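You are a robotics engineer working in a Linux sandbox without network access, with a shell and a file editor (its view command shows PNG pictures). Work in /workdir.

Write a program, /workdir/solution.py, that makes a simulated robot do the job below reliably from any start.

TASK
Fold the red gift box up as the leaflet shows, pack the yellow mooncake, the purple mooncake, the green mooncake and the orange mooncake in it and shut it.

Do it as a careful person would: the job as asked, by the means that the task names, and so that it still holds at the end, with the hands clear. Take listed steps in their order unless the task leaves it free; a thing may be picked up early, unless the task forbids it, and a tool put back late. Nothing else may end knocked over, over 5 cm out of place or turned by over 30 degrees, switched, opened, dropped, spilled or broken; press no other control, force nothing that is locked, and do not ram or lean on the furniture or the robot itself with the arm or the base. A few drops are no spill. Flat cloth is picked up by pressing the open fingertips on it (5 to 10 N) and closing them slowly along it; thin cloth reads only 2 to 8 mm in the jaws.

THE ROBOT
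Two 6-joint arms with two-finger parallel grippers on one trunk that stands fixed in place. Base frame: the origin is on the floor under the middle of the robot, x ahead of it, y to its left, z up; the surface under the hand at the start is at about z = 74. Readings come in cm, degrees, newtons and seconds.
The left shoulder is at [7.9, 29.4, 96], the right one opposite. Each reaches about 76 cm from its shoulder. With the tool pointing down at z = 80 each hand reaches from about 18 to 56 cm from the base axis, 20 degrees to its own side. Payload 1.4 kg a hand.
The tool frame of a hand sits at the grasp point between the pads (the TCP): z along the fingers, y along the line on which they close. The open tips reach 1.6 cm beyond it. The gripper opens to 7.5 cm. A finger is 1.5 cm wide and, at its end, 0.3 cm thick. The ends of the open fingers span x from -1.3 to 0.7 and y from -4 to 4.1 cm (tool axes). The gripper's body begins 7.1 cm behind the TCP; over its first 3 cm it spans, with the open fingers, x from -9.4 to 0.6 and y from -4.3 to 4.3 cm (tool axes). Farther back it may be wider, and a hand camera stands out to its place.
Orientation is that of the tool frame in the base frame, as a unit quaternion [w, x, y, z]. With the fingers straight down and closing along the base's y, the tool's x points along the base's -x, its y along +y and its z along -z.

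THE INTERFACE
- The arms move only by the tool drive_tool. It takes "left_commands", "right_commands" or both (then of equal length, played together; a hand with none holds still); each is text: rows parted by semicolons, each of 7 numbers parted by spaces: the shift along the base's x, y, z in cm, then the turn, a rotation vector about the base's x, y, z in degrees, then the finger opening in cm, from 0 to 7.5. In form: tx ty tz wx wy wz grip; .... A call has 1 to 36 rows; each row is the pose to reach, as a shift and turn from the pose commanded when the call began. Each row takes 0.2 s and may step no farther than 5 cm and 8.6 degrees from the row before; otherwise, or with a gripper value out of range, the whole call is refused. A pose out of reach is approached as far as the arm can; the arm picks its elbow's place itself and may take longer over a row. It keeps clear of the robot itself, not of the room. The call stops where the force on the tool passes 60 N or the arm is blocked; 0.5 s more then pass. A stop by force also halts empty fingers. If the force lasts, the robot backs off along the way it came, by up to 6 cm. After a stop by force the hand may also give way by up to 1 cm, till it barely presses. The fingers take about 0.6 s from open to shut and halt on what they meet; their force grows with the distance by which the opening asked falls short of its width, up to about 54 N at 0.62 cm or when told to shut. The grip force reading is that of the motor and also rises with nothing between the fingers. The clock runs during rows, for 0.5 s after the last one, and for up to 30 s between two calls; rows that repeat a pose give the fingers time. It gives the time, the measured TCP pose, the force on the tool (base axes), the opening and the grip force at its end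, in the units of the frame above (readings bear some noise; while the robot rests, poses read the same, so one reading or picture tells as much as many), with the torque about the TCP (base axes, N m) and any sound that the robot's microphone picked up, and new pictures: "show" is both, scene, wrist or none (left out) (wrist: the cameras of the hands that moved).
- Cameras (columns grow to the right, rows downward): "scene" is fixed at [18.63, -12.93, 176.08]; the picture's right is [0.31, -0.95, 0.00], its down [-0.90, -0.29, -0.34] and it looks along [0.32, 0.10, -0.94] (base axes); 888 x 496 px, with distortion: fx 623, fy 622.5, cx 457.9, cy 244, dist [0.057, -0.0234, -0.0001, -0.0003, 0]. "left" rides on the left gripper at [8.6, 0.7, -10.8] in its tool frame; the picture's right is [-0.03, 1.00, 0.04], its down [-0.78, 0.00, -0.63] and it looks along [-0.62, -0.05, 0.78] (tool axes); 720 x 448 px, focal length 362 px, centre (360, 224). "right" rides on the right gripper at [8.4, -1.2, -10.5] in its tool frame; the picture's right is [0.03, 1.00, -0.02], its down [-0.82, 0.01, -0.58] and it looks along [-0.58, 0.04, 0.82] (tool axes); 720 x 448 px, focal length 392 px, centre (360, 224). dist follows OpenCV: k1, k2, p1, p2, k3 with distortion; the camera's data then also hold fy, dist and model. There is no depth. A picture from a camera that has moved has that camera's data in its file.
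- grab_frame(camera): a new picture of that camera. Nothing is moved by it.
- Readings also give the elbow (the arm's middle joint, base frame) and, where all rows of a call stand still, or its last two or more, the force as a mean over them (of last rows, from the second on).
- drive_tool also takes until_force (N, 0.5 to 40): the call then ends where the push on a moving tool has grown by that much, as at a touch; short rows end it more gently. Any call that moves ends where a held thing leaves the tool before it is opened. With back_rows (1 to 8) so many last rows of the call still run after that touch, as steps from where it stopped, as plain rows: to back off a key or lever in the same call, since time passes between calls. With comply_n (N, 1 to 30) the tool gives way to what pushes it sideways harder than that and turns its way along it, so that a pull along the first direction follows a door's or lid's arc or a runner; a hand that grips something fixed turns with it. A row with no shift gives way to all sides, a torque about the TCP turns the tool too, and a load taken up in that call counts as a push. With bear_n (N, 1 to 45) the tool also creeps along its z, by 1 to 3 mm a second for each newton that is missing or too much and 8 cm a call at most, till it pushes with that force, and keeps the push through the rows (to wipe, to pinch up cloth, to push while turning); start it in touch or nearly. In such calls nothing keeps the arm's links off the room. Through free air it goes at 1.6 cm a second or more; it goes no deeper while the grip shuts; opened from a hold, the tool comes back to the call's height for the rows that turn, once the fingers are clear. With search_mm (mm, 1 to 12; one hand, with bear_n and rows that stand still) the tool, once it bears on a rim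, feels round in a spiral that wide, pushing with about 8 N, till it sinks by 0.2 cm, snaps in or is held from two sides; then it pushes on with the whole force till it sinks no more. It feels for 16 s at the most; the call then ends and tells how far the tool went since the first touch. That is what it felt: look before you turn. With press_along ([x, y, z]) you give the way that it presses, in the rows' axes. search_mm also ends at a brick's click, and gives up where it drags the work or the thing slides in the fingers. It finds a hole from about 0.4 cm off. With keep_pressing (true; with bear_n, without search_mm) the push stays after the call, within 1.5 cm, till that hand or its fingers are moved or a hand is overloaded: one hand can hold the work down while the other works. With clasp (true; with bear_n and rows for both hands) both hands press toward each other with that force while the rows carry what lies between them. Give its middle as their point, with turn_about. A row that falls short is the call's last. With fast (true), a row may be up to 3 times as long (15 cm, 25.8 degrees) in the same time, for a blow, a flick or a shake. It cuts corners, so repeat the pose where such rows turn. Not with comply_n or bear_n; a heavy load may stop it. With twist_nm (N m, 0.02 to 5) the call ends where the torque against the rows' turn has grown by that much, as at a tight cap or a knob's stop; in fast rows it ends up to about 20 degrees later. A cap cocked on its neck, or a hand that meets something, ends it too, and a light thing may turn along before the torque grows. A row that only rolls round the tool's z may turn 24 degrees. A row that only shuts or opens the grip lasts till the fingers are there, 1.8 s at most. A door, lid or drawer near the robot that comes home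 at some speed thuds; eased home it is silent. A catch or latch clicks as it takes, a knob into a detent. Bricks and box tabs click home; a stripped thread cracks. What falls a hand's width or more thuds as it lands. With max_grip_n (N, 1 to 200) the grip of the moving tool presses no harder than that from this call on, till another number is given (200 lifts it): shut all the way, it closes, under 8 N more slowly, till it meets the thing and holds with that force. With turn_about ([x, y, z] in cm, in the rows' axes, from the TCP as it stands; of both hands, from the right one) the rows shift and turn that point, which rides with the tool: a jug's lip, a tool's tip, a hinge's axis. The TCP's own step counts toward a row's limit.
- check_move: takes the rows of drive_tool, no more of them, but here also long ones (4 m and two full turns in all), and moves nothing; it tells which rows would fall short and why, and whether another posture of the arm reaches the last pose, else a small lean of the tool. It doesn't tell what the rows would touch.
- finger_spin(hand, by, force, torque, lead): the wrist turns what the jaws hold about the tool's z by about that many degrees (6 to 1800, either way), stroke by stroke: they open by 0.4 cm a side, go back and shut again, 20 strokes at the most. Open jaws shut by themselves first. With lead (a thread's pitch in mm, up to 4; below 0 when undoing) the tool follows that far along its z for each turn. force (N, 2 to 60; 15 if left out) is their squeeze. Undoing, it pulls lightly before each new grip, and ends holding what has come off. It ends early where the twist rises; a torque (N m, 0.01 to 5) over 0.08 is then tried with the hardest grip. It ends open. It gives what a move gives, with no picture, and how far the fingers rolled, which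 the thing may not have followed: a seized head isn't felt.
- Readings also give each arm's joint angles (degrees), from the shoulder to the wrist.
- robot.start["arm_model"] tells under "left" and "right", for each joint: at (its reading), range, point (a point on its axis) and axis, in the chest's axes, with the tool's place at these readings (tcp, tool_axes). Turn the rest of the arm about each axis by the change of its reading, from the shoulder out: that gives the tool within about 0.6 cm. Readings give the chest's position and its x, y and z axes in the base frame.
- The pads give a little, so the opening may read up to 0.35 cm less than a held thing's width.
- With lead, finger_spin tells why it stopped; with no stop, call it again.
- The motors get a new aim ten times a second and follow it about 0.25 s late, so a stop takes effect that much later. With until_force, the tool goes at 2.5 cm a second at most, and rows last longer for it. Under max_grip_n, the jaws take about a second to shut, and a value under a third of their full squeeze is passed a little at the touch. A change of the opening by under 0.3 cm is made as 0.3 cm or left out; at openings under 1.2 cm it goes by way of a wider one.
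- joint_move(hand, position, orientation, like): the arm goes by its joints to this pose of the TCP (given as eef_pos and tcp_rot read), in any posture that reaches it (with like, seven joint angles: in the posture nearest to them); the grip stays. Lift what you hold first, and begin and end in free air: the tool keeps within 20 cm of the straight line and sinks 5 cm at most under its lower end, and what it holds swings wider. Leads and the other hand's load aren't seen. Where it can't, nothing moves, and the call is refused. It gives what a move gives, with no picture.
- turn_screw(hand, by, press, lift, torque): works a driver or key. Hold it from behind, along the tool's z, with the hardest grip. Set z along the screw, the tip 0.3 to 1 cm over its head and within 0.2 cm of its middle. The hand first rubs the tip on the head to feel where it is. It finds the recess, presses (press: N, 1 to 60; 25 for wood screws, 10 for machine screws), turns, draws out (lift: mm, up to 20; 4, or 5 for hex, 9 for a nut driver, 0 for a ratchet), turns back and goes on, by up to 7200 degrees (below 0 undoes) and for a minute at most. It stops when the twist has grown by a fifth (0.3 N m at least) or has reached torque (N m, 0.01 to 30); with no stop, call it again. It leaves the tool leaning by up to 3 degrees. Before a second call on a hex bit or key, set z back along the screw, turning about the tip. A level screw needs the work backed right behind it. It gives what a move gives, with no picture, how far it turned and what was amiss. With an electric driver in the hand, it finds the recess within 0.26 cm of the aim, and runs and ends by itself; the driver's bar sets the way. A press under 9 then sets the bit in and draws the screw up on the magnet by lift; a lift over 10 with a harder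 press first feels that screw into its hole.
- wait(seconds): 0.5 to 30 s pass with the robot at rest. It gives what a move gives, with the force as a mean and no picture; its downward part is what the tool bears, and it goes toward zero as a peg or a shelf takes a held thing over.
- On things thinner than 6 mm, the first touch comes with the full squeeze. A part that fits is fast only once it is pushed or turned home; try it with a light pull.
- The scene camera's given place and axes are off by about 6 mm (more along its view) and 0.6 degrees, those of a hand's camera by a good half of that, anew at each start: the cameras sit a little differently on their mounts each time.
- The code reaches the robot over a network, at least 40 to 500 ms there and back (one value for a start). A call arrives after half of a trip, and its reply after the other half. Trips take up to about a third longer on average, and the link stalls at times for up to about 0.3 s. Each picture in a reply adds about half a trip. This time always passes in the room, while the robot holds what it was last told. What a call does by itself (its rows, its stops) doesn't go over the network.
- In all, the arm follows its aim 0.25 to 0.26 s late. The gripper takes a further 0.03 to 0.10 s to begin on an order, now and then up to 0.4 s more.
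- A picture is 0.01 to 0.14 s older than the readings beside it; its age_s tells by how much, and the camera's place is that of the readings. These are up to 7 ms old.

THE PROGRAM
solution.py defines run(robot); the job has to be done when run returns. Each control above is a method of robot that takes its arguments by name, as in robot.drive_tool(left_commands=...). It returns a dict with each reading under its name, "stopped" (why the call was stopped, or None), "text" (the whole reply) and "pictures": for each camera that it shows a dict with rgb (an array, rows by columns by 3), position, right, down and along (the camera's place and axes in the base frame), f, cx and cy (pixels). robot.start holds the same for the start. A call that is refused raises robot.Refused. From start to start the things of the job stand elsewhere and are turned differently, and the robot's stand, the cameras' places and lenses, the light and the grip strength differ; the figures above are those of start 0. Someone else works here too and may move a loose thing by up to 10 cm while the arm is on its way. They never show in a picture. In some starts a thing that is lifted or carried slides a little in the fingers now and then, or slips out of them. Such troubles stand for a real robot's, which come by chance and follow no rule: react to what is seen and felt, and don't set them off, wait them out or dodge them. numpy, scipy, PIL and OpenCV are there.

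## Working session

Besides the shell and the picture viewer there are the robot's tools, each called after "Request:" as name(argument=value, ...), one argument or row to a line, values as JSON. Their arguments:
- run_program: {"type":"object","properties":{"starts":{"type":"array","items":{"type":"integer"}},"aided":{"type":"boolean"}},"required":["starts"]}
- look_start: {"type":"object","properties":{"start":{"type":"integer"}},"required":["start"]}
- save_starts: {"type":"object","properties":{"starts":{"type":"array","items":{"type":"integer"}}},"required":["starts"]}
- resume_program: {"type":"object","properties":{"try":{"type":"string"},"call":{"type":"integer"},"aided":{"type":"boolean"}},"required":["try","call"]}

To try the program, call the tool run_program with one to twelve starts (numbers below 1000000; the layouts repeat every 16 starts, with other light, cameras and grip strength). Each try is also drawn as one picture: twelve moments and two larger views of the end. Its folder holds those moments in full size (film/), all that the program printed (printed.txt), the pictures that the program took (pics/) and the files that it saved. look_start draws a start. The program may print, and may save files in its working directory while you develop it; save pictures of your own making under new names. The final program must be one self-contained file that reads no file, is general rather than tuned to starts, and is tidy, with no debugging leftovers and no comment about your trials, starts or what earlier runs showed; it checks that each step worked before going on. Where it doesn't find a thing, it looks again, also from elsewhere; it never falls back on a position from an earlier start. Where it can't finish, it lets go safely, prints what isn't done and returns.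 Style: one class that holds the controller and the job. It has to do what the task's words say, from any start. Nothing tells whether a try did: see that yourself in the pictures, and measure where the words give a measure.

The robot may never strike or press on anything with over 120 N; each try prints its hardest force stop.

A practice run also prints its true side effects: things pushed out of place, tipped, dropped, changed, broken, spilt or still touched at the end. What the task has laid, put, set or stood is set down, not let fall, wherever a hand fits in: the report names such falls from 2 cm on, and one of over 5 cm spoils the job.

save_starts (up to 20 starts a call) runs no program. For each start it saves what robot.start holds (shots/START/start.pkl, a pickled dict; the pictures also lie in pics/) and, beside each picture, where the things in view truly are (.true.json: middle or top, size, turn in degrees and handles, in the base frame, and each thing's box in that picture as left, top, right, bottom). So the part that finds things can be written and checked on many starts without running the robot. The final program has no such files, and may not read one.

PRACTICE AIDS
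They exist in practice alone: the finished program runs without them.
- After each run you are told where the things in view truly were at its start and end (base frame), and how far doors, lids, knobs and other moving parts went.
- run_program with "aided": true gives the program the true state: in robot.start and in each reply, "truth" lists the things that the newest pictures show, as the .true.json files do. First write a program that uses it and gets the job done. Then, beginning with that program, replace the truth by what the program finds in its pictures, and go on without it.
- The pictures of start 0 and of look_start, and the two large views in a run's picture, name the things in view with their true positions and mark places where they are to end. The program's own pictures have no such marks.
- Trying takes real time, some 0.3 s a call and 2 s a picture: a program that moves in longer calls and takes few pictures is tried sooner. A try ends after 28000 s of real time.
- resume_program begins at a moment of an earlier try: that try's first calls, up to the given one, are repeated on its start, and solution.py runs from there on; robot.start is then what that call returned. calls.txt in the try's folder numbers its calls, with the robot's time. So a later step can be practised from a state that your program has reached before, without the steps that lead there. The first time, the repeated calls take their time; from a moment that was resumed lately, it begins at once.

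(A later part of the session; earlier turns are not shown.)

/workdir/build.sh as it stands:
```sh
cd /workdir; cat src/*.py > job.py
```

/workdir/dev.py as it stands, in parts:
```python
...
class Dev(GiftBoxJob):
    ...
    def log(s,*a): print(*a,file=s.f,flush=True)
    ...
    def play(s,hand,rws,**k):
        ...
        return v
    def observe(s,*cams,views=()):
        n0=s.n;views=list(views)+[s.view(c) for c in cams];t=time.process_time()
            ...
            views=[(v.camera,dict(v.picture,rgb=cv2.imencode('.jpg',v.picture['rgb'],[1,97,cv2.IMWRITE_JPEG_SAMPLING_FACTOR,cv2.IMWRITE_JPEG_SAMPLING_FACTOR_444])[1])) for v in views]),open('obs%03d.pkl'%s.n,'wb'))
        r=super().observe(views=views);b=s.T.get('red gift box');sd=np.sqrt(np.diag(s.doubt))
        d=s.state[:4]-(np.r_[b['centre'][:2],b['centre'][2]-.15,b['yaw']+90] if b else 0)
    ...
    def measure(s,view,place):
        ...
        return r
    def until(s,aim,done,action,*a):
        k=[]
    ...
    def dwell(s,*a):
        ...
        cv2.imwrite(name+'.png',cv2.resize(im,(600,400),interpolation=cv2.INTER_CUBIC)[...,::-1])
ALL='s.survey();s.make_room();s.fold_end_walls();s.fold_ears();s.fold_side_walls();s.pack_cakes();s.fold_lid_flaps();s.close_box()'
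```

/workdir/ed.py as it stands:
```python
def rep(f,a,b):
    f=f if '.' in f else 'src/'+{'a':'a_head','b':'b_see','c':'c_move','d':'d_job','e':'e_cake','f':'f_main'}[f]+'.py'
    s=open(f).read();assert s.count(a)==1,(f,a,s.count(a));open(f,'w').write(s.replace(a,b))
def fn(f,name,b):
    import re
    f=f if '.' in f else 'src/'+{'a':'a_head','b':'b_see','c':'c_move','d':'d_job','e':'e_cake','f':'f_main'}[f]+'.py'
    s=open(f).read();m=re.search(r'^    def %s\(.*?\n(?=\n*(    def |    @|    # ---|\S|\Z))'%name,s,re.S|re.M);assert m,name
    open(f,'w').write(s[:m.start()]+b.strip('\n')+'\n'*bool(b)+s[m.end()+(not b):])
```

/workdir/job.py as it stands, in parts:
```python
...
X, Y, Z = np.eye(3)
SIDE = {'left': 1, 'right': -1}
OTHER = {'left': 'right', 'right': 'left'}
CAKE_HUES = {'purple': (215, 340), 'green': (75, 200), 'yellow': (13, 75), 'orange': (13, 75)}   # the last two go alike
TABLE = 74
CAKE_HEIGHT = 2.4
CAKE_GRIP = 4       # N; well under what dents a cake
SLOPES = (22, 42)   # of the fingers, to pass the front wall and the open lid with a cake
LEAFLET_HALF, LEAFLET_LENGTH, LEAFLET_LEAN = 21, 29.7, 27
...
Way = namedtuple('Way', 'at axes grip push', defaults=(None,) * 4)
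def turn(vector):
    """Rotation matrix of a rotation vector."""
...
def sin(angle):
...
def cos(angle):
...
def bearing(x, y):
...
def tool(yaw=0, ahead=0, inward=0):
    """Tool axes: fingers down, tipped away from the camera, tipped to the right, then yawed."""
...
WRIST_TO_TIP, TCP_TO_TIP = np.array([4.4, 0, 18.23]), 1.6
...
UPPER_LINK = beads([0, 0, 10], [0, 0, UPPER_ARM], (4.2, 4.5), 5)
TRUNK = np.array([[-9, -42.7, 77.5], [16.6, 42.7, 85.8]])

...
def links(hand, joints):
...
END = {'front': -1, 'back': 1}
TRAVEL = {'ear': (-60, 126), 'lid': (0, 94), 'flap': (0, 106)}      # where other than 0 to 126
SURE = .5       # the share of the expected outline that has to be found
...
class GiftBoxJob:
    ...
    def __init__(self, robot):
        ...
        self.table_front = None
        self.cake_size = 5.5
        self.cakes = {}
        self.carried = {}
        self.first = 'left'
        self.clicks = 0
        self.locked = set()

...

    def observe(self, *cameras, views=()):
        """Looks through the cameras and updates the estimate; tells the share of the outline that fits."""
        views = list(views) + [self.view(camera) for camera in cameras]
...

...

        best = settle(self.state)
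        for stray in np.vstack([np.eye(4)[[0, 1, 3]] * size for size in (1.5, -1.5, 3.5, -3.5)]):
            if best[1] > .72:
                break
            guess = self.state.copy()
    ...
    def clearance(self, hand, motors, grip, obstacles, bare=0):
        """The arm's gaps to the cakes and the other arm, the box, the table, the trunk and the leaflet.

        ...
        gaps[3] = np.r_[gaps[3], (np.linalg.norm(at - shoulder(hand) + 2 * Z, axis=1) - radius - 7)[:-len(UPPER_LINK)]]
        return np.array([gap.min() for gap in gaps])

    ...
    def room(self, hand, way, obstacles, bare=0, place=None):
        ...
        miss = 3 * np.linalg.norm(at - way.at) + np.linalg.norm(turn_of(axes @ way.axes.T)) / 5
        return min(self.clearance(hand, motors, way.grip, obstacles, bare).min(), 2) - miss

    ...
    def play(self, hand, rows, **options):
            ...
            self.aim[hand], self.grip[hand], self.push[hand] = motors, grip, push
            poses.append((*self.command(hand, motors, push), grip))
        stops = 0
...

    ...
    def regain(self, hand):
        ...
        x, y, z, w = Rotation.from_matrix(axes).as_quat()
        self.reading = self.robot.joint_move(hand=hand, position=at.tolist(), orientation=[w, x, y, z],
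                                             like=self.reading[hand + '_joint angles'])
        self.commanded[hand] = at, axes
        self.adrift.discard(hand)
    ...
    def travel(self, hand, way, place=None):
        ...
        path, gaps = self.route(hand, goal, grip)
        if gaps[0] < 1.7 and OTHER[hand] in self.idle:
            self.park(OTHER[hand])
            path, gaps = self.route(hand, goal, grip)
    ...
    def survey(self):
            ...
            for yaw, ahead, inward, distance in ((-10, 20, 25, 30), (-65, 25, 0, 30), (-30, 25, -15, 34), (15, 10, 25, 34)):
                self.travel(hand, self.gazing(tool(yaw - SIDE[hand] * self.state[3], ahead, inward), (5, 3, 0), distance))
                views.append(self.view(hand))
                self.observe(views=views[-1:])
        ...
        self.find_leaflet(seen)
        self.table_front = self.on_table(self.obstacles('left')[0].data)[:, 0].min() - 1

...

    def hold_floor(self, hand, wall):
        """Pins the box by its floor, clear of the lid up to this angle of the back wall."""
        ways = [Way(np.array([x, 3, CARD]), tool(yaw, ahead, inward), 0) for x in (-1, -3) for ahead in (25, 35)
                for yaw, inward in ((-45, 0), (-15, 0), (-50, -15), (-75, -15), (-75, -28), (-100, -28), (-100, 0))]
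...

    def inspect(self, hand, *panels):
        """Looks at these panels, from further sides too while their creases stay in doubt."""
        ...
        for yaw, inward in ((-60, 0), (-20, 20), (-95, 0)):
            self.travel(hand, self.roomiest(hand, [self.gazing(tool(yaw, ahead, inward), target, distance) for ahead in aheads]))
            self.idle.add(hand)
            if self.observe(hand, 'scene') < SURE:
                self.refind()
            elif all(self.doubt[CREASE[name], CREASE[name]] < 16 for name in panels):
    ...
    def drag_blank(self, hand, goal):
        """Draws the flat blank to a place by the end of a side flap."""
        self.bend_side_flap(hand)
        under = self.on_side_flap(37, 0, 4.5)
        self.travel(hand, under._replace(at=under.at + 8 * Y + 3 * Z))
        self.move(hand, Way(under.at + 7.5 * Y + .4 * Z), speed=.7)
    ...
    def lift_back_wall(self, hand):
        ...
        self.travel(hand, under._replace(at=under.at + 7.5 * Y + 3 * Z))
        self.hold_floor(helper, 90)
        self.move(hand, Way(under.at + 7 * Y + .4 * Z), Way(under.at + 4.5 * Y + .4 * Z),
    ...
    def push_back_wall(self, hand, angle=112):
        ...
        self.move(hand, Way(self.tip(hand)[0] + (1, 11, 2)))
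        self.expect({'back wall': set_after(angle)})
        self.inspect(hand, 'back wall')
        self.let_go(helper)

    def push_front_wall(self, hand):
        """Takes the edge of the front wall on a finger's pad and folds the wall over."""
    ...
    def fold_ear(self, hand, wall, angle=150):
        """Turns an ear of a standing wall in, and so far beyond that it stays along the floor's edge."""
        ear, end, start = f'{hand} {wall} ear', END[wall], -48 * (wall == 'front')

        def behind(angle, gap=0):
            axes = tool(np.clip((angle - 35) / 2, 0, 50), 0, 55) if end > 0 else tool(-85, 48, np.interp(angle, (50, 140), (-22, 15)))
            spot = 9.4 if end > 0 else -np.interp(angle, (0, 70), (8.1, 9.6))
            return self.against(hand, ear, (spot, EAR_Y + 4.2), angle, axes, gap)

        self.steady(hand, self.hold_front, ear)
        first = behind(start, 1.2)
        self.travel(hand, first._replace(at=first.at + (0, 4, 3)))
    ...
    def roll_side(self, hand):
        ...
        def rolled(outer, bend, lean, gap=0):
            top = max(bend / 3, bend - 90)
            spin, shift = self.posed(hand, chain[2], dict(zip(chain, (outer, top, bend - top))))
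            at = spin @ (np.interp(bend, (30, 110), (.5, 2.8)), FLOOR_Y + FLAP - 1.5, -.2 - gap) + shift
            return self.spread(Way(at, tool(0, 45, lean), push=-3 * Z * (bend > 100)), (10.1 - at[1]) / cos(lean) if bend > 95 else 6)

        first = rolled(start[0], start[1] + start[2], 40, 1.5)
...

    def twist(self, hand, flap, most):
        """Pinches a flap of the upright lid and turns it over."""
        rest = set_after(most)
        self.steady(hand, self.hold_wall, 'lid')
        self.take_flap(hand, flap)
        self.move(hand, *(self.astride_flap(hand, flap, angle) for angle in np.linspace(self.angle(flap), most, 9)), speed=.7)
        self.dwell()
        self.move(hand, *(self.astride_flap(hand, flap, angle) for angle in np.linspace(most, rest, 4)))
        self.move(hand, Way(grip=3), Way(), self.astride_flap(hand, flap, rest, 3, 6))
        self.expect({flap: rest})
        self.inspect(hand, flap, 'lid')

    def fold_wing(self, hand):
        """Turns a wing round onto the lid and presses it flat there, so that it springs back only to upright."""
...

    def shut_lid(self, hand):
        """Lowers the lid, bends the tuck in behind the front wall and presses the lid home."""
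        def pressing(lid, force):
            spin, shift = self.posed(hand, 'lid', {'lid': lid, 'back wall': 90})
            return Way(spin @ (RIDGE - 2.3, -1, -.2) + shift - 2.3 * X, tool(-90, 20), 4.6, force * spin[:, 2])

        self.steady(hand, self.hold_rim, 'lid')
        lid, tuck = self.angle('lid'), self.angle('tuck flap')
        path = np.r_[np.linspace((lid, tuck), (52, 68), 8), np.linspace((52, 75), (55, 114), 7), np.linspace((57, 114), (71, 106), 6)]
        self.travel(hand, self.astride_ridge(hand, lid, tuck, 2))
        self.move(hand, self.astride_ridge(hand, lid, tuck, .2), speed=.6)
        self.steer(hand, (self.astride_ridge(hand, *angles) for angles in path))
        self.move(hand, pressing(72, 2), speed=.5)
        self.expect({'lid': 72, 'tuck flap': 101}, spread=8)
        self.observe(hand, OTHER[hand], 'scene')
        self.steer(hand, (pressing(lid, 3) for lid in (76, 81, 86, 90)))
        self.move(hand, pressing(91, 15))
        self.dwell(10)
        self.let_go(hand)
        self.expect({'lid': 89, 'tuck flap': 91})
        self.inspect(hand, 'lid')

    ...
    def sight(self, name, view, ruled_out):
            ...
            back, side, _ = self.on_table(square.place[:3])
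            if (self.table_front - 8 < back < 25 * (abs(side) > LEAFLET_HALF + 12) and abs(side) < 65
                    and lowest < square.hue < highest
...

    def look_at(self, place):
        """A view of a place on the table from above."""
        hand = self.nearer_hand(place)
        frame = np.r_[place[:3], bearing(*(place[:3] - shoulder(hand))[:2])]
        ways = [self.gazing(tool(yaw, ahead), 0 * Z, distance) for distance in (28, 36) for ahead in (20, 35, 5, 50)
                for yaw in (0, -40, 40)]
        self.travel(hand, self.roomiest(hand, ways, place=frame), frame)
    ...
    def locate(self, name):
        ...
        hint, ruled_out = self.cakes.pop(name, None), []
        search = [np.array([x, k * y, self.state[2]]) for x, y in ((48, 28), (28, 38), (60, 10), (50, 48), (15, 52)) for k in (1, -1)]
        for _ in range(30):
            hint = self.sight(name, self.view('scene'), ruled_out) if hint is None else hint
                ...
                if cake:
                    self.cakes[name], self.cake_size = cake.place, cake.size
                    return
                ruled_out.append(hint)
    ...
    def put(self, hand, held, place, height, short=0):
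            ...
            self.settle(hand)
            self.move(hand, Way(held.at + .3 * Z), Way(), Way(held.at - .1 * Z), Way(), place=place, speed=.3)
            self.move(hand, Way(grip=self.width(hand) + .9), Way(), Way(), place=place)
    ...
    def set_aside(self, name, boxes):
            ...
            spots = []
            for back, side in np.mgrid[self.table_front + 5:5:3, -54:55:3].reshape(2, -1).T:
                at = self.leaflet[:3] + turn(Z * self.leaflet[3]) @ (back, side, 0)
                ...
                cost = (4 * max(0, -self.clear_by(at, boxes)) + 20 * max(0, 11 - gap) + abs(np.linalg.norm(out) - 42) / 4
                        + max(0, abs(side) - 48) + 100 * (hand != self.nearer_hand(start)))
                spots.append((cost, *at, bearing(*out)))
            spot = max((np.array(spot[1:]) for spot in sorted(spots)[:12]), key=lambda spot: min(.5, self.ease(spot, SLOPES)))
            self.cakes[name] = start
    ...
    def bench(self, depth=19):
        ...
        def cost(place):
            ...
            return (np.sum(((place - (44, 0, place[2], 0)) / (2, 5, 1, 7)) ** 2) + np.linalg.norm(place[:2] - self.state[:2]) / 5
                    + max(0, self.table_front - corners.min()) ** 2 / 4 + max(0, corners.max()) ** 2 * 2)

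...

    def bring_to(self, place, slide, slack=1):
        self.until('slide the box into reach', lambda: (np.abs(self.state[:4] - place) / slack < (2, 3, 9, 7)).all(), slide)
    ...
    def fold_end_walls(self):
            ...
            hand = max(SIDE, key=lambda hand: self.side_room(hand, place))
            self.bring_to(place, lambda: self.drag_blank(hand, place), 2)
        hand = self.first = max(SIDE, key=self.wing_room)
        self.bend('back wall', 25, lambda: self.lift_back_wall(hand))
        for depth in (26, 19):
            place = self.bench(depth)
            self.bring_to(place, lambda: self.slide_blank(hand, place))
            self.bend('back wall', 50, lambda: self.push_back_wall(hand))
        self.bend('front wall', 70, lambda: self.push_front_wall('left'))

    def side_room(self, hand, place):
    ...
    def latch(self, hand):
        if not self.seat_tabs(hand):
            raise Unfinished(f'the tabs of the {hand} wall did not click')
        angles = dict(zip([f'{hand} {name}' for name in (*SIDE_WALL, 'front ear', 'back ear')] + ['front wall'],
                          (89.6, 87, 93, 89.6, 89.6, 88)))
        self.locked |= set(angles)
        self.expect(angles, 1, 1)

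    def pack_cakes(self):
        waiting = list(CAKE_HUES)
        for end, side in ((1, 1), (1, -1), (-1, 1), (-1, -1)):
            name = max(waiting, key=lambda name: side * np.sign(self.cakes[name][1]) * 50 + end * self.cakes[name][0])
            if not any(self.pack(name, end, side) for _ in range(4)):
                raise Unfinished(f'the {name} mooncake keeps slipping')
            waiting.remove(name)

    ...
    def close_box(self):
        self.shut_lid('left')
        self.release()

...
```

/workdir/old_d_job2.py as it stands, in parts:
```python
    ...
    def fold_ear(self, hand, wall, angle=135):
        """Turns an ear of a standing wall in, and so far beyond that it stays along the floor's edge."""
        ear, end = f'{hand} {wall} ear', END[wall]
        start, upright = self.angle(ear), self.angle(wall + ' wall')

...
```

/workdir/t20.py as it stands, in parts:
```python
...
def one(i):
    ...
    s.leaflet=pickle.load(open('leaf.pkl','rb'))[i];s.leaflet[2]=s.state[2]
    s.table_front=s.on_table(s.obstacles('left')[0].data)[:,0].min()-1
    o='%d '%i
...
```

```bash
cd /workdir && rm -rf src_097 && cp -r src src_097 && cat > e1.py <<'E'
from ed import *
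rep('a',"TRUNK = np.array([[-9, -42.7, 77.5], [16.6, 42.7, 85.8]])","TRUNK = np.array([[-10, -43.7, 76.5], [17.6, 43.7, 86.8]])      # with the gap that the robot keeps")
rep('a',"TABLE = 74\n","TABLE, TABLE_HALF = 74, 60\n")
rep('a',"TRAVEL = {'ear': (-60, 126)","TRAVEL = {'ear': (-75, 126)")
rep('b',"""    def observe(self, *cameras, views=()):
        \"\"\"Looks through the cameras and updates the estimate; tells the share of the outline that fits.\"\"\"""",
"""    def observe(self, *cameras, views=(), otherwise=None):
        \"\"\"Looks through the cameras and updates the estimate; tells the share of the outline that fits.

        `otherwise` gives the crease angles that are to be expected if the last step has failed.\"\"\"""")
rep('b',"""        best = settle(self.state)
""","""        best = settle(self.state)
        if otherwise:
            best = max(best, settle(self.bent(otherwise)), key=lambda result: result[0])
""")
rep('b',"""        self.cake_size = 5.5
        self.cakes = {}
""","""        self.cake_size = 5.5
        self.sizes_seen = []
        self.cakes = {}
        self.packed = set()
""")
# ---- moving
rep('c',"""gaps to the cakes and the other arm, the box, the table, the trunk and the leaflet.""","""gaps to the cakes and the other arm, the box, the table, the trunk, the leaflet and the walls.""")
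rep('c',"""        return np.array([gap.min() for gap in gaps])""","""        gaps[4] = np.r_[gaps[4], TABLE_HALF - np.abs(y) - radius]
        return np.array([gap.min() for gap in gaps])""")
rep('c',"""        return min(self.clearance(hand, motors, way.grip, obstacles, bare).min(), 2) - miss""",
"""        gap = min(self.clearance(hand, motors, way.grip, obstacles, bare).min(), 2)
        if way.push is not None:
            asked = motors + self.give(hand, motors, self.frame(hand, place)[1] @ way.push)
            gap = min(gap, self.clearance(hand, asked, way.grip, obstacles)[3])
        return gap - miss""")
fn('c','command','''
    def give(self, hand, motors, push):
        """How far the soft joints give under a push."""
        arm = links(hand, motors)[3][1] @ self.contact[hand]
        return np.degrees(jacobian(hand, motors).T @ np.r_[push + .6 * Z, np.cross(arm, push * Z)] / 100 / STIFFNESS)

    def command(self, hand, motors, push):
        """The pose to ask for: beyond the wanted one by what the joints stick, sag and give."""
        friction = np.array([.3, .3 + .024 * np.linalg.norm(jacobian(hand, motors)[:2, 0]), .9, 1.05, .85, 1])
        aim = motors + friction * self.drag[hand] + self.give(hand, motors, push) + self.trim[hand]
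        tip, axes = links(hand, np.clip(aim, LOWEST - 2, HIGHEST + 2))[3]
        return tip - TCP_TO_TIP * axes[:, 2], axes
''')
rep('c',"poses.append((*self.command(hand, motors, push), grip))","poses.append((*self.command(hand, motors, push), np.clip(grip, 0, 7.5)))")
rep('c',"""        self.reading = self.robot.joint_move(hand=hand, position=at.tolist(), orientation=[w, x, y, z],
                                             like=self.reading[hand + '_joint angles'])
""","""        try:
            self.take(self.robot.joint_move(hand=hand, position=at.tolist(), orientation=[w, x, y, z],
                                            like=self.reading[hand + '_joint angles']))
        except self.robot.Refused:
            return
""")
rep('c',"""        if gaps[0] < 1.7 and OTHER[hand] in self.idle:
""","""        other = self.body(OTHER[hand])
        near = min((cdist(body[:, :3], other[:, :3]) - body[:, 3:] - other[:, 3]).min()
                   for body in (self.body(hand, *row) for row in path[len(path) // 3:]))
        if near < 4 and OTHER[hand] in self.idle:
""")
# ---- handling
rep('d',"""                self.travel(hand, self.gazing(tool(yaw - SIDE[hand] * self.state[3], ahead, inward), (5, 3, 0), distance))
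""","""                self.travel(hand, self.roomiest(hand, [
                    self.gazing(tool(yaw - SIDE[hand] * self.state[3] - round_by, ahead, inward), (x, 3, 0), distance)
                    for x in (5, 10) for round_by in (0, 25, -25, 50)]))
""")
rep('d',".data)[:, 0].min() - 1",".data)[:, 0].min() + 2")
rep('f',"max(0, self.table_front - corners.min()) ** 2 / 4","max(0, self.table_front - 2 - corners.min()) ** 2 / 4")
rep('d',"ways = [Way(np.array([x, 3, CARD]), tool(yaw, ahead, inward), 0) for x in (-1, -3) for ahead in (25, 35)","ways = [Way(np.array([x, 3, CARD]), tool(yaw, ahead, inward), 0, -24 * Z) for x in (-1, -3) for ahead in (25, 35)")
rep('d',"""    def hold_floor(self, hand, wall):""","""    def hold_floor(self, hand, wall=90):""")
rep('d',"self.hold_floor(helper, 90)","self.hold_floor(helper)")
fn('d','let_go','''
    def slide_tray(self, hand, goal):
        self.park(OTHER[hand])
        self.hold_front(hand, 0)
        self.slide_box(hand, goal)
        self.inspect(hand, 'front wall')

    def let_go(self, hand, opening=2.6):
        """Eases the push, opens the jaws and draws the hand up and back."""
        at, axes = self.tip(hand)
        self.holding.discard(hand)
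        self.move(hand, Way(push=0 * Z), Way(grip=max(self.width(hand), opening)), Way(), Way(at - 3 * axes[:, 2] + 5 * Z))
        self.idle.add(hand)
''')
fn('d','lever','''
    def lever(self, hand, panel, spot, length, axes, heading=0, most=48):
        """Bends a flat flap up: one finger pins the card at the crease, the other's pad lifts the edge.

        The spot on the crease and the axes are given in the box frame turned by `heading`, so that the flap points along Y."""
        place = self.state[:4] + (0, 0, 0, SIDE[hand] * heading)
        span, back = min(7.5, length + 1.6), -np.sign(axes[0, 0])
        edge = np.array([spot[0], spot[1] + length, 0])

        def tilted(angle, about, reach, **more):
            return Way(about + turn(X * angle) @ Y * reach, turn(X * angle) @ axes, **more)

        self.park(OTHER[hand])
        beside = tilted(-4.5, edge + .9 * Y, -span / 2, grip=span)
        self.travel(hand, beside._replace(at=beside.at + 4 * Z), place)
        self.move(hand, Way(beside.at + Z), speed=1, place=place)
        self.settle(hand)
        self.move(hand, Way(beside.at - .15 * Z), Way(), Way(push=-3 * Z), Way(beside.at + (0, -1.2, -.15), push=(0, -2, -3)),
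                  speed=.4, place=place)
        edge[1] = self.tip(hand, place=place)[0][1] + span / 2
        self.move(hand, tilted(-4, edge, -span / 2, push=-5 * Z), Way(push=-26 * Z), place=place)
        for step in range(1, 5):
            span -= .31
            rows = self.rows(hand, [tilted(step - 4.4, edge, -span / 2)] * 3, place=place)
            self.play(hand, rows + [(rows[-1][0], span, rows[-1][2])] * 3, max_grip_n=10)
        span = self.width(hand)
        rows = self.rows(hand, [tilted(angle, edge - span * Y + CARD * Z, span / 2) for angle in np.r_[0:4:.5, 5:most:9j]], place=place)
        self.play(hand, [(motors, self.grip[hand], push) for motors, _, push in rows])
        self.dwell(3)
        self.play(hand, [(self.aim[hand], span, -2 * Z)] * 2)
        at = self.tip(hand, place=place)[0]
        self.move(hand, Way(at + (.7 * back, .7, 1), grip=7.5, push=0 * Z), Way(at + (1.5 * back, 4, 5)), place=place)
        self.expect({panel: 18})
        self.inspect(hand, panel)
''')
rep('d',"def inspect(self, hand, *panels):","def inspect(self, hand, *panels, otherwise=None):")
rep('d',"if self.observe(hand, 'scene') < SURE:","if self.observe(hand, 'scene', otherwise=otherwise) < SURE:")
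rep('d',"""        self.expect({'back wall': set_after(angle)})
        self.inspect(hand, 'back wall')
        self.let_go(helper)
""","""        self.expect({'back wall': set_after(angle)})
        self.inspect(hand, 'back wall')
""")
fn('d','push_front_wall','''
    def push_front_wall(self, hand, angle=144):
        """Takes the edge of the front wall on a finger's pad and folds the wall over."""
        helper, axes = OTHER[hand], tool(-90, 22, -30)
        self.bend('front wall', 10, lambda: self.lever(hand, 'front wall', (3.5, FLOOR_X), WALL, tool(180, 25), 90, 42))

        def behind(angle, gap=0):
            force = min(angle / 17, 4.3)
            return self.hooked(hand, 'front wall', (-FLOOR_X - WALL, 3.5), {'front wall': angle}, axes, force, gap, 6 - min(angle, 60) / 60)

        start = self.angle('front wall')
        first = behind(start, .1)
        first.at[2] = max(first.at[2], 2)
        self.travel(hand, first._replace(at=first.at + (-2.2, 0, 3)))
        self.move(hand, Way(first.at - 2.2 * X), speed=.7)
        self.settle(hand)
        self.hold_down(helper, (3.8, 7), tool(-90, 27, -5), 3.5, 30)
        self.move(hand, first, speed=.7)
        self.follow(hand, map(behind, np.linspace(start + 8, angle, 16)))
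        self.dwell(8)
        self.move(hand, *(behind(a, .5) for a in np.linspace(angle - 10, 70, 5)))
        self.move(hand, Way(self.tip(hand)[0] + (-1, 0, 4)))
        self.expect({'front wall': 80, 'left front ear': 0, 'right front ear': 0})
        self.inspect(hand, 'front wall')
        self.let_go(helper)
''')
rep('d',"""        ear, end, start = f'{hand} {wall} ear', END[wall], -48 * (wall == 'front')
""","""        ear, end = f'{hand} {wall} ear', END[wall]
""")
rep('d',"""            spot = 9.4 if end > 0 else -np.interp(angle, (0, 70), (8.1, 9.6))
            return self.against(hand, ear, (spot, EAR_Y + 4.2), angle, axes, gap)

        self.steady(hand, self.hold_front, ear)
""","""            return self.against(hand, ear, (9.5 * end, EAR_Y + 4.2), angle, axes, gap)

        self.steady(hand, self.hold_front, ear)
        start = min(self.angle(ear), 0) - 10 * (end < 0)
""")
rep('d',"""            top = max(bend / 3, bend - 90)
            spin, shift = self.posed(hand, chain[2], dict(zip(chain, (outer, top, bend - top))))
            at = spin @ (np.interp(bend, (30, 110), (.5, 2.8)), FLOOR_Y + FLAP - 1.5, -.2 - gap) + shift
            return self.spread(Way(at, tool(0, 45, lean), push=-3 * Z * (bend > 100)), (10.1 - at[1]) / cos(lean) if bend > 95 else 6)
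""","""            bend = max(bend, start[1] + start[2] - 10)
            top = max(bend / 3, bend - 90)
            spin, shift = self.posed(hand, chain[2], dict(zip(chain, (outer, top, bend - top))))
            at = spin @ (np.interp(bend, (30, 110), (.5, 2.8)), FLOOR_Y + FLAP - 1.5, -.2 - gap) + shift
            across = (.2 + gap + (FLOOR_Y - at[1]) * sin(outer) + at[2] * cos(outer)) / sin(outer + lean)
            return self.spread(Way(at, tool(0, 45, lean), push=-3 * Z * (bend > 100)), across if bend > outer + 7 else 6)
""")
fn('d','twist','''
    def twist(self, hand, flap, most):
        """Pinches a flap of the raised lid and turns it to an angle."""
        rest = max(0, set_after(most))
        self.steady(hand, self.hold_wall if self.locked else self.hold_floor, 'lid')
        self.take_flap(hand, flap)
        self.move(hand, *(self.astride_flap(hand, flap, angle) for angle in np.linspace(self.angle(flap), most, 9)), speed=.7)
        self.dwell()
        self.move(hand, *(self.astride_flap(hand, flap, angle) for angle in np.linspace(most, rest, 4)))
        self.move(hand, Way(grip=3), Way(), self.astride_flap(hand, flap, rest, 3, 6))
        self.expect({flap: rest})
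        self.inspect(hand, flap, 'lid')
''')
fn('d','shut_lid','''
    def shut_lid(self, hand):
        """Lowers the lid, bends the tuck in behind the front wall and presses the lid home."""
        def pressing(lid, force, lean=0):
            spin, shift = self.posed(hand, 'lid', {'lid': lid, 'back wall': 90})
            axes, grip = tool(-90, 20, -lean), 4.6 - lean / 55
            return Way(spin @ (RIDGE - 2.3, -1, -.2) + shift - axes[:, 1] * grip / 2, axes, grip, force * spin[:, 2])

        self.steady(hand, self.hold_rim, 'lid')
        lid, tuck = self.angle('lid'), self.angle('tuck flap')
        path = np.r_[np.linspace((lid, tuck), (52, 68), 8), np.linspace((52, 75), (55, 114), 7), np.linspace((57, 114), (72, 106), 6)]
        self.travel(hand, self.astride_ridge(hand, lid, tuck, 2))
        self.move(hand, self.astride_ridge(hand, lid, tuck, .2), speed=.6)
        self.steer(hand, [self.astride_ridge(hand, *angles) for angles in path]
                   + [pressing(lid, 4, lean) for lid, lean in ((76, 38), (80, 27), (83, 17), (86, 8), (88, 0), (90, 0))])
        self.move(hand, pressing(91, 15))
        self.dwell(10)
        self.let_go(hand)
        self.expect({'lid': 90, 'tuck flap': 90}, spread=8)
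        self.inspect(hand, 'lid', otherwise={'lid': 55, 'tuck flap': 55})
''')
# ---- main
rep('f',"""        for depth in (26, 19):
            place = self.bench(depth)
            self.bring_to(place, lambda: self.slide_blank(hand, place))
            self.bend('back wall', 50, lambda: self.push_back_wall(hand))
        self.bend('front wall', 70, lambda: self.push_front_wall('left'))
""","""        self.bring_to(self.bench(26), self.slide_blank, hand)
        self.bend('back wall', 50, lambda: self.push_back_wall(hand))
        wing = hand + ' lid wing'
        self.until('straighten the ' + wing, lambda: self.angle(wing) < 15, lambda: self.twist(hand, wing, -15))
        self.bring_to(self.bench(), self.slide_blank, hand)
        self.bend('front wall', 66, lambda: self.push_front_wall('left'))
""")
rep('f',"self.bring_to(place, lambda: self.drag_blank(hand, place), 2)","self.bring_to(place, self.drag_blank, hand, 2)")
fn('f','bring_to','''
    def bring_to(self, place, slide, hand, slack=1):
        self.until('slide the box into reach', lambda: (np.abs(self.state[:4] - place) / slack < (2, 3, 9, 7)).all(),
                   lambda: slide(hand, place))
''')
rep('f',"""            self.bend_side_flap(hand)
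        for hand in (OTHER""","""            self.bend_side_flap(hand)
        self.bring_to(self.bench(), self.slide_tray, self.first)
        for hand in (OTHER""")
rep('f',"""        if not self.seat_tabs(hand):
""","""        if not self.seat_tabs(hand):
            self.let_go(hand, 7.5)
            self.move(hand, Way(self.tip(hand)[0] + 5 * Z))
            self.expect({f'{hand} {name}': angle for name, angle in zip(SIDE_WALL, (52, 36, 70))})
""")
fn('f','pack_cakes','''
    def pack_cakes(self):
        for end, side in ((1, 1), (1, -1), (-1, 1), (-1, -1)):
            name = max((name for name in CAKE_HUES if name not in self.packed),
                       key=lambda name: side * np.sign(self.cakes[name][1]) * 50 + end * self.cakes[name][0])
            self.until(f'pack the {name} mooncake', lambda: name in self.packed, lambda: self.pack(name, end, side), 5)
''')
rep('f',"""        self.shut_lid('left')
""","""        self.bend('lid', 75, lambda: self.shut_lid('left'))
""")
# ---- cakes
rep('e',"self.table_front - 8 < back < 25 * (abs(side) > LEAFLET_HALF + 12) and abs(side) < 65","self.table_front - 10 < back < 25 * (abs(side) > LEAFLET_HALF + 12) and abs(side) < TABLE_HALF")
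rep('e',"""    def look_at(self, place):
""","""    def look_at(self, place, aheads=(20, 35, 5, 50)):
""")
rep('e',"for distance in (28, 36) for ahead in (20, 35, 5, 50)\n                for yaw","for distance in (28, 36) for ahead in aheads for yaw")
rep('e',"""        search = [np.array([x, k * y, self.state[2]]) for x, y in ((48, 28), (28, 38), (60, 10), (50, 48), (15, 52)) for k in (1, -1)]
""","""        search = [self.leaflet[:3] + turn(Z * self.leaflet[3]) @ (back, k * side, 0)
                  for back, side in ((-33, 34), (-14, 28), (-20, 42), (-33, 10)) for k in (1, -1)]
""")
rep('e',"""                    self.cakes[name], self.cake_size = cake.place, cake.size
""","""                    self.sizes_seen.append(cake.size)
                    self.cakes[name], self.cake_size = cake.place, np.percentile(self.sizes_seen, 25)
""")
fn('e','pick','''
    def close_in(self, hand, way, place):
        """Brings the jaws over a cake and finds it from there; its size in the picture tells how far off it is."""
        for _ in range(3):
            self.travel(hand, way._replace(at=way.at + 3 * (Z - way.axes[:, 2])), place)
            self.settle(hand)
            self.idle.add(hand)
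            view = self.view(hand)
            cake = self.measure(view, place)
            if not cake or abs(cake.place[3] - place[3]) > 10:
                return None
            eye = self.camera_pose(self.state, view)[0]
            aimed, place = place, np.r_[eye + (cake.place[:3] - eye) * self.cake_size / cake.size, cake.place[3]]
            if np.linalg.norm(place[:2] - aimed[:2]) < 1.5:
                return place

    def pick(self, name, aheads):
        """Takes a cake gently and lifts it; tells the hand, and its pose in the frame of the cake."""
        for _ in range(5):
            self.locate(name)
            place = self.cakes.pop(name)
            hand = self.nearer_hand(place)
            way = self.roomiest(hand, self.grasps(aheads), 3.5, place)
            self.cakes[name] = place
            place = self.close_in(hand, way, place)
            if place is None:
                continue
            self.move(hand, way._replace(at=way.at + 2.6 * Z), place=place, speed=1)
            self.settle(hand)
            self.move(hand, way, place=place, speed=.7)
            self.squeeze(hand, CAKE_GRIP)
            self.squeeze(hand, CAKE_GRIP)
            held = Way(*self.tip(hand, place=place))
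            self.move(hand, Way(way.at + 4 * Z), place=place, speed=.7)
            if self.holds_cake(hand):
                quarter = turn(-Z * 90 * round(bearing(*held.axes[:2, 1]) / 90 - 1))
                del self.cakes[name]
                self.idle.discard(hand)
                self.carried[hand] = name, held, place
                return hand, Way(quarter @ held.at, quarter @ held.axes)
            self.move(hand, Way(grip=7.5))
        raise Unfinished(f'the {name} mooncake cannot be picked up')
''')
rep('e',"self.move(hand, Way(held.at + .3 * Z), Way(), Way(held.at - .1 * Z), Way(), place=place, speed=.3)",
 "home = held.at + .4 * X * (short > 0)\n            self.move(hand, Way(home + .3 * Z), Way(), Way(home - .1 * Z), Way(), place=place, speed=.3)")
rep('e',"np.mgrid[self.table_front + 5:5:3, -54:55:3]","np.mgrid[self.table_front + 6:5:2, -52:53:2]")
rep('e',"""+ max(0, abs(side) - 48) + 100 * (hand != self.nearer_hand(start)))""","""+ max(0, abs(side) - 46) + 100 * (hand != self.nearer_hand(start))
                        + 10 * max(0, self.table_front + 4 + abs(side) / 10 - back))""")
rep('e',"sorted(spots)[:12]","sorted(spots)[:20]")
fn('e','pack','''
    def lies_at(self, place):
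        """Looks whether the top of a cake, not red card, shows at a place in the box."""
        view = self.look_at(place, (5, 20))
        spots = np.array([(x, y, CAKE_HEIGHT) for x in (0, 1, 2) for y in (-2, -1, 0, 1, 2)]) @ turn(Z * place[3]).T + place[:3]
        colours = sample(view.picture['rgb'], project(view.picture, self.camera_pose(self.state, view), spots[None]))
        hues = cv2.cvtColor(colours.astype(np.float32), cv2.COLOR_RGB2HSV)[0, :, 0]
        return ((13 < hues) & (hues < 342)).mean() > .5

    def pack(self, name, end, side):
        """Lays a cake into a quarter of the box, as far back as it goes, so that the tuck finds room in front."""
        hand, held = self.pick(name, [SLOPES[end > 0]])
        size = self.cake_size
        self.expect()
        self.inspect(OTHER[hand], 'front wall')
        x = FLOOR_X - CARD / 2 - size * (1 - end / 2)
        place = np.r_[self.state[:3] + turn(Z * self.state[3]) @ (x, side * (size / 2 + .9), CARD), self.state[3]]
        if self.put(hand, held, place, WALL + 1.5, 1.2 if end > 0 else FLOOR_X - CARD / 2 - size) and self.lies_at(place):
            self.packed.add(name)
''')
rep('dev.py',"def observe(s,*cams,views=()):","def observe(s,*cams,views=(),**kw):")
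rep('dev.py',"r=super().observe(views=views)","r=super().observe(views=views,**kw)")
rep('dev.py',"    def until(s,aim","""    def lies_at(s,place):
        r=super().lies_at(place)
        if not r: s.log('NOTE not in box',s.n)
        return r
    def until(s,aim""")
rep('t20.py',".min()-1",".min()+2")
E
python3 e1.py && sh build.sh && python3 t20.py; cat ev.py | cut -c1-200
```

```text
Trying again to fold the right inner wall, as the right hand has no free way.
"estimator on saved observations: as recorded (A) and with a wrong expectation for the loose creases (B)"
import os;os.environ['OMP_NUM_THREADS']=os.environ['OPENBLAS_NUM_THREADS']='1'
import sys,pickle,glob,tr,time
from job import *
from multiprocessing import Pool
cv2.setNumThreads(0)
def ab(n): return ''.join(x[0] for x in n.split()) if n!='lid' else 'lid'
class R: pass
r=R();r.start=tr.start(0)
def load(f):
    s=GiftBoxJob(r);d=pickle.load(open(f,'rb'))
    for k in('state','doubt','reading','cakes','red_level'): setattr(s,k,d[k])
    if len(s.state)<87: s.state=np.r_[s.state,0];s.doubt=np.pad(s.doubt,(0,1));s.doubt[-1,-1]=1e-4
    return s,d,[s.view(c,dict(p,rgb=cv2.imdecode(p['rgb'],1))) for c,p in d['views']]
def one(f):
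    out=[]
    for mode in 'AB':
        s,d,V=load(f);sd=np.sqrt(np.diag(s.doubt));T={n:d['T'][n]['now'] for n in CREASE if n in d['T']}
        if d['T'].get('red gift box',{}).get('tilt',0)>5 or '071_start0/obs7' in f: break
        loose=[n for n in T if sd[CREASE[n]]>10 and (n!='lid' or s.angle(n)>30)]
        if sd[CREASE['lid']]>10 and s.angle('lid')==0: s.forget(CREASE['lid'],0,2)
        if not loose: break
        if mode=='B':
            for n in loose: s.state[CREASE[n]]=T[n]+(50 if T[n]<50 else -50)*(1 if 'ear' in n or 'wing' in n or 'tuck' in n else .5)
        sh=s.observe(views=V);sd2=np.sqrt(np.diag(s.doubt))
        out+=[(mode,f[5:8]+'.'+f.split('start')[1].replace('/obs',':')[:-4],ab(n),s.angle(n),T[n],sd2[CREASE[n]],sh,n in loose) for n in T if sd[CREASE[n]]>2]
    return out
if __name__=='__main__':
    F=[f for p in sys.argv[1:] for f in sorted(glob.glob('runs/%s*/obs*.pkl'%p))];t=time.time()
    O=[x for o in Pool(2).map(one,F,1) for x in o]
    for m in 'AB':
        for lo in (1,0):
            E=np.array([abs(x[3]-x[4]) for x in O if x[0]==m and x[7]==lo]);print(m,'loose' if lo else 'other',len(E),'med %.1f >5: %d >12: %d'%(np.median(E),(E>5).sum(),(E>12).sum()),'sure-wrong',sum
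        if 'P' not in os.environ: print('  ',' | '.join('%s %s=%.0f%s(%.0f)'%(x[1],x[2],x[3],'?'*int(x[5]>4),x[4]) for x in O if x[0]==m and abs(x[3]-x[4])>8)[:1800])
    print('%.0fs'%(time.time()-t))multiprocessing.pool.RemoteTraceback: 
"""
Traceback (most recent call last):
  File "/workdir/job.py", line 1709, in until
    action()
    ~~~~~~^^
  File "/workdir/job.py", line 1179, in <lambda>
    self.bend(flap, 10, lambda: self.lever(hand, flap, (.3, FLOOR_Y + WALL + WALL_TOP), FLAP - WALL - WALL_TOP, tool(0, 25)))
                                ~~~~~~~~~~^^^^^^^^^^^^^^^^^^^^^^^^^^^^^^^^^^^^^^^^^^^^^^^^^^^^^^^^^^^^^^^^^^^^^^^^^^^^^^^^^^
  File "/workdir/job.py", line 1054, in lever
    self.travel(hand, beside._replace(at=beside.at + 4 * Z), place)
    ~~~~~~~~~~~^^^^^^^^^^^^^^^^^^^^^^^^^^^^^^^^^^^^^^^^^^^^^^^^^^^^
  File "/workdir/job.py", line 941, in travel
    raise Unfinished(f'the {hand} hand has no free way')
job.Unfinished: the right hand has no free way

During handling of the above exception, another exception occurred:

Traceback (most recent call last):
  File "/workdir/t20.py", line 7, in one
    try: s.fold_end_walls();s.fold_ears();s.fold_side_walls();s.fold_lid_flaps();s.close_box()
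         ~~~~~~~~~~~~~~~~^^
  File "/workdir/job.py", line 1770, in fold_end_walls
    self.bring_to(place, self.drag_blank, hand, 2)
    ~~~~~~~~~~~~~^^^^^^^^^^^^^^^^^^^^^^^^^^^^^^^^^
  File "/workdir/job.py", line 1754, in bring_to
    self.until('slide the box into reach', lambda: (np.abs(self.state[:4] - place) / slack < (2, 3, 9, 7)).all(),
    ~~~~~~~~~~^^^^^^^^^^^^^^^^^^^^^^^^^^^^^^^^^^^^^^^^^^^^^^^^^^^^^^^^^^^^^^^^^^^^^^^^^^^^^^^^^^^^^^^^^^^^^^^^^^^
  File "/workdir/job.py", line 1709, in until
    action()
    ~~~~~~^^
  File "/workdir/job.py", line 1755, in <lambda>
    lambda: slide(hand, place))
            ~~~~~^^^^^^^^^^^^^
  File "/workdir/job.py", line 1183, in drag_blank
    self.bend_side_flap(hand)
    ~~~~~~~~~~~~~~~~~~~^^^^^^
  File "/workdir/job.py", line 1179, in bend_side_flap
    self.bend(flap, 10, lambda: self.lever(hand, flap, (.3, FLOOR_Y + WALL + WALL_TOP), FLAP - WALL - WALL_TOP, tool(0, 25)))
    ~~~~~~~~~^^^^^^^^^^^^^^^^^^^^^^^^^^^^^^^^^^^^^^^^^^^^^^^^^^^^^^^^^^^^^^^^^^^^^^^^^^^^^^^^^^^^^^^^^^^^^^^^^^^^^^^^^^^^^^^^
  File "/workdir/job.py", line 1732, in bend
    self.until('fold the ' + panel, lambda: self.angle(panel) > least, action)
    ~~~~~~~~~~^^^^^^^^^^^^^^^^^^^^^^^^^^^^^^^^^^^^^^^^^^^^^^^^^^^^^^^^^^^^^^^^
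  File "/workdir/job.py", line 1713, in until
    self.refind()
    ~~~~~~~~~~~^^
  File "/workdir/job.py", line 1099, in refind
    self.find_blank(views, state[3] + np.arange(-45, 46, 3))
    ~~~~~~~~~~~~~~~^^^^^^^^^^^^^^^^^^^^^^^^^^^^^^^^^^^^^^^^^
  File "/workdir/job.py", line 615, in find_blank
    pose = self.camera_pose(self.state, view)
  File "/workdir/job.py", line 381, in camera_pose
    picture = view.picture
              ^^^^^^^^^^^^
AttributeError: 'NoneType' object has no attribute 'picture'
"""

The above exception was the direct cause of the following exception:

Traceback (most recent call last):
  File "/workdir/t20.py", line 11, in <module>
    for l in Pool(2).map(one,list(map(int,sys.argv[1:])) or range(16),1): print(l[:400])
             ~~~~~~~~~~~^^^^^^^^^^^^^^^^^^^^^^^^^^^^^^^^^^^^^^^^^^^^^^^^
AttributeError: 'NoneType' object has no attribute 'picture'
```

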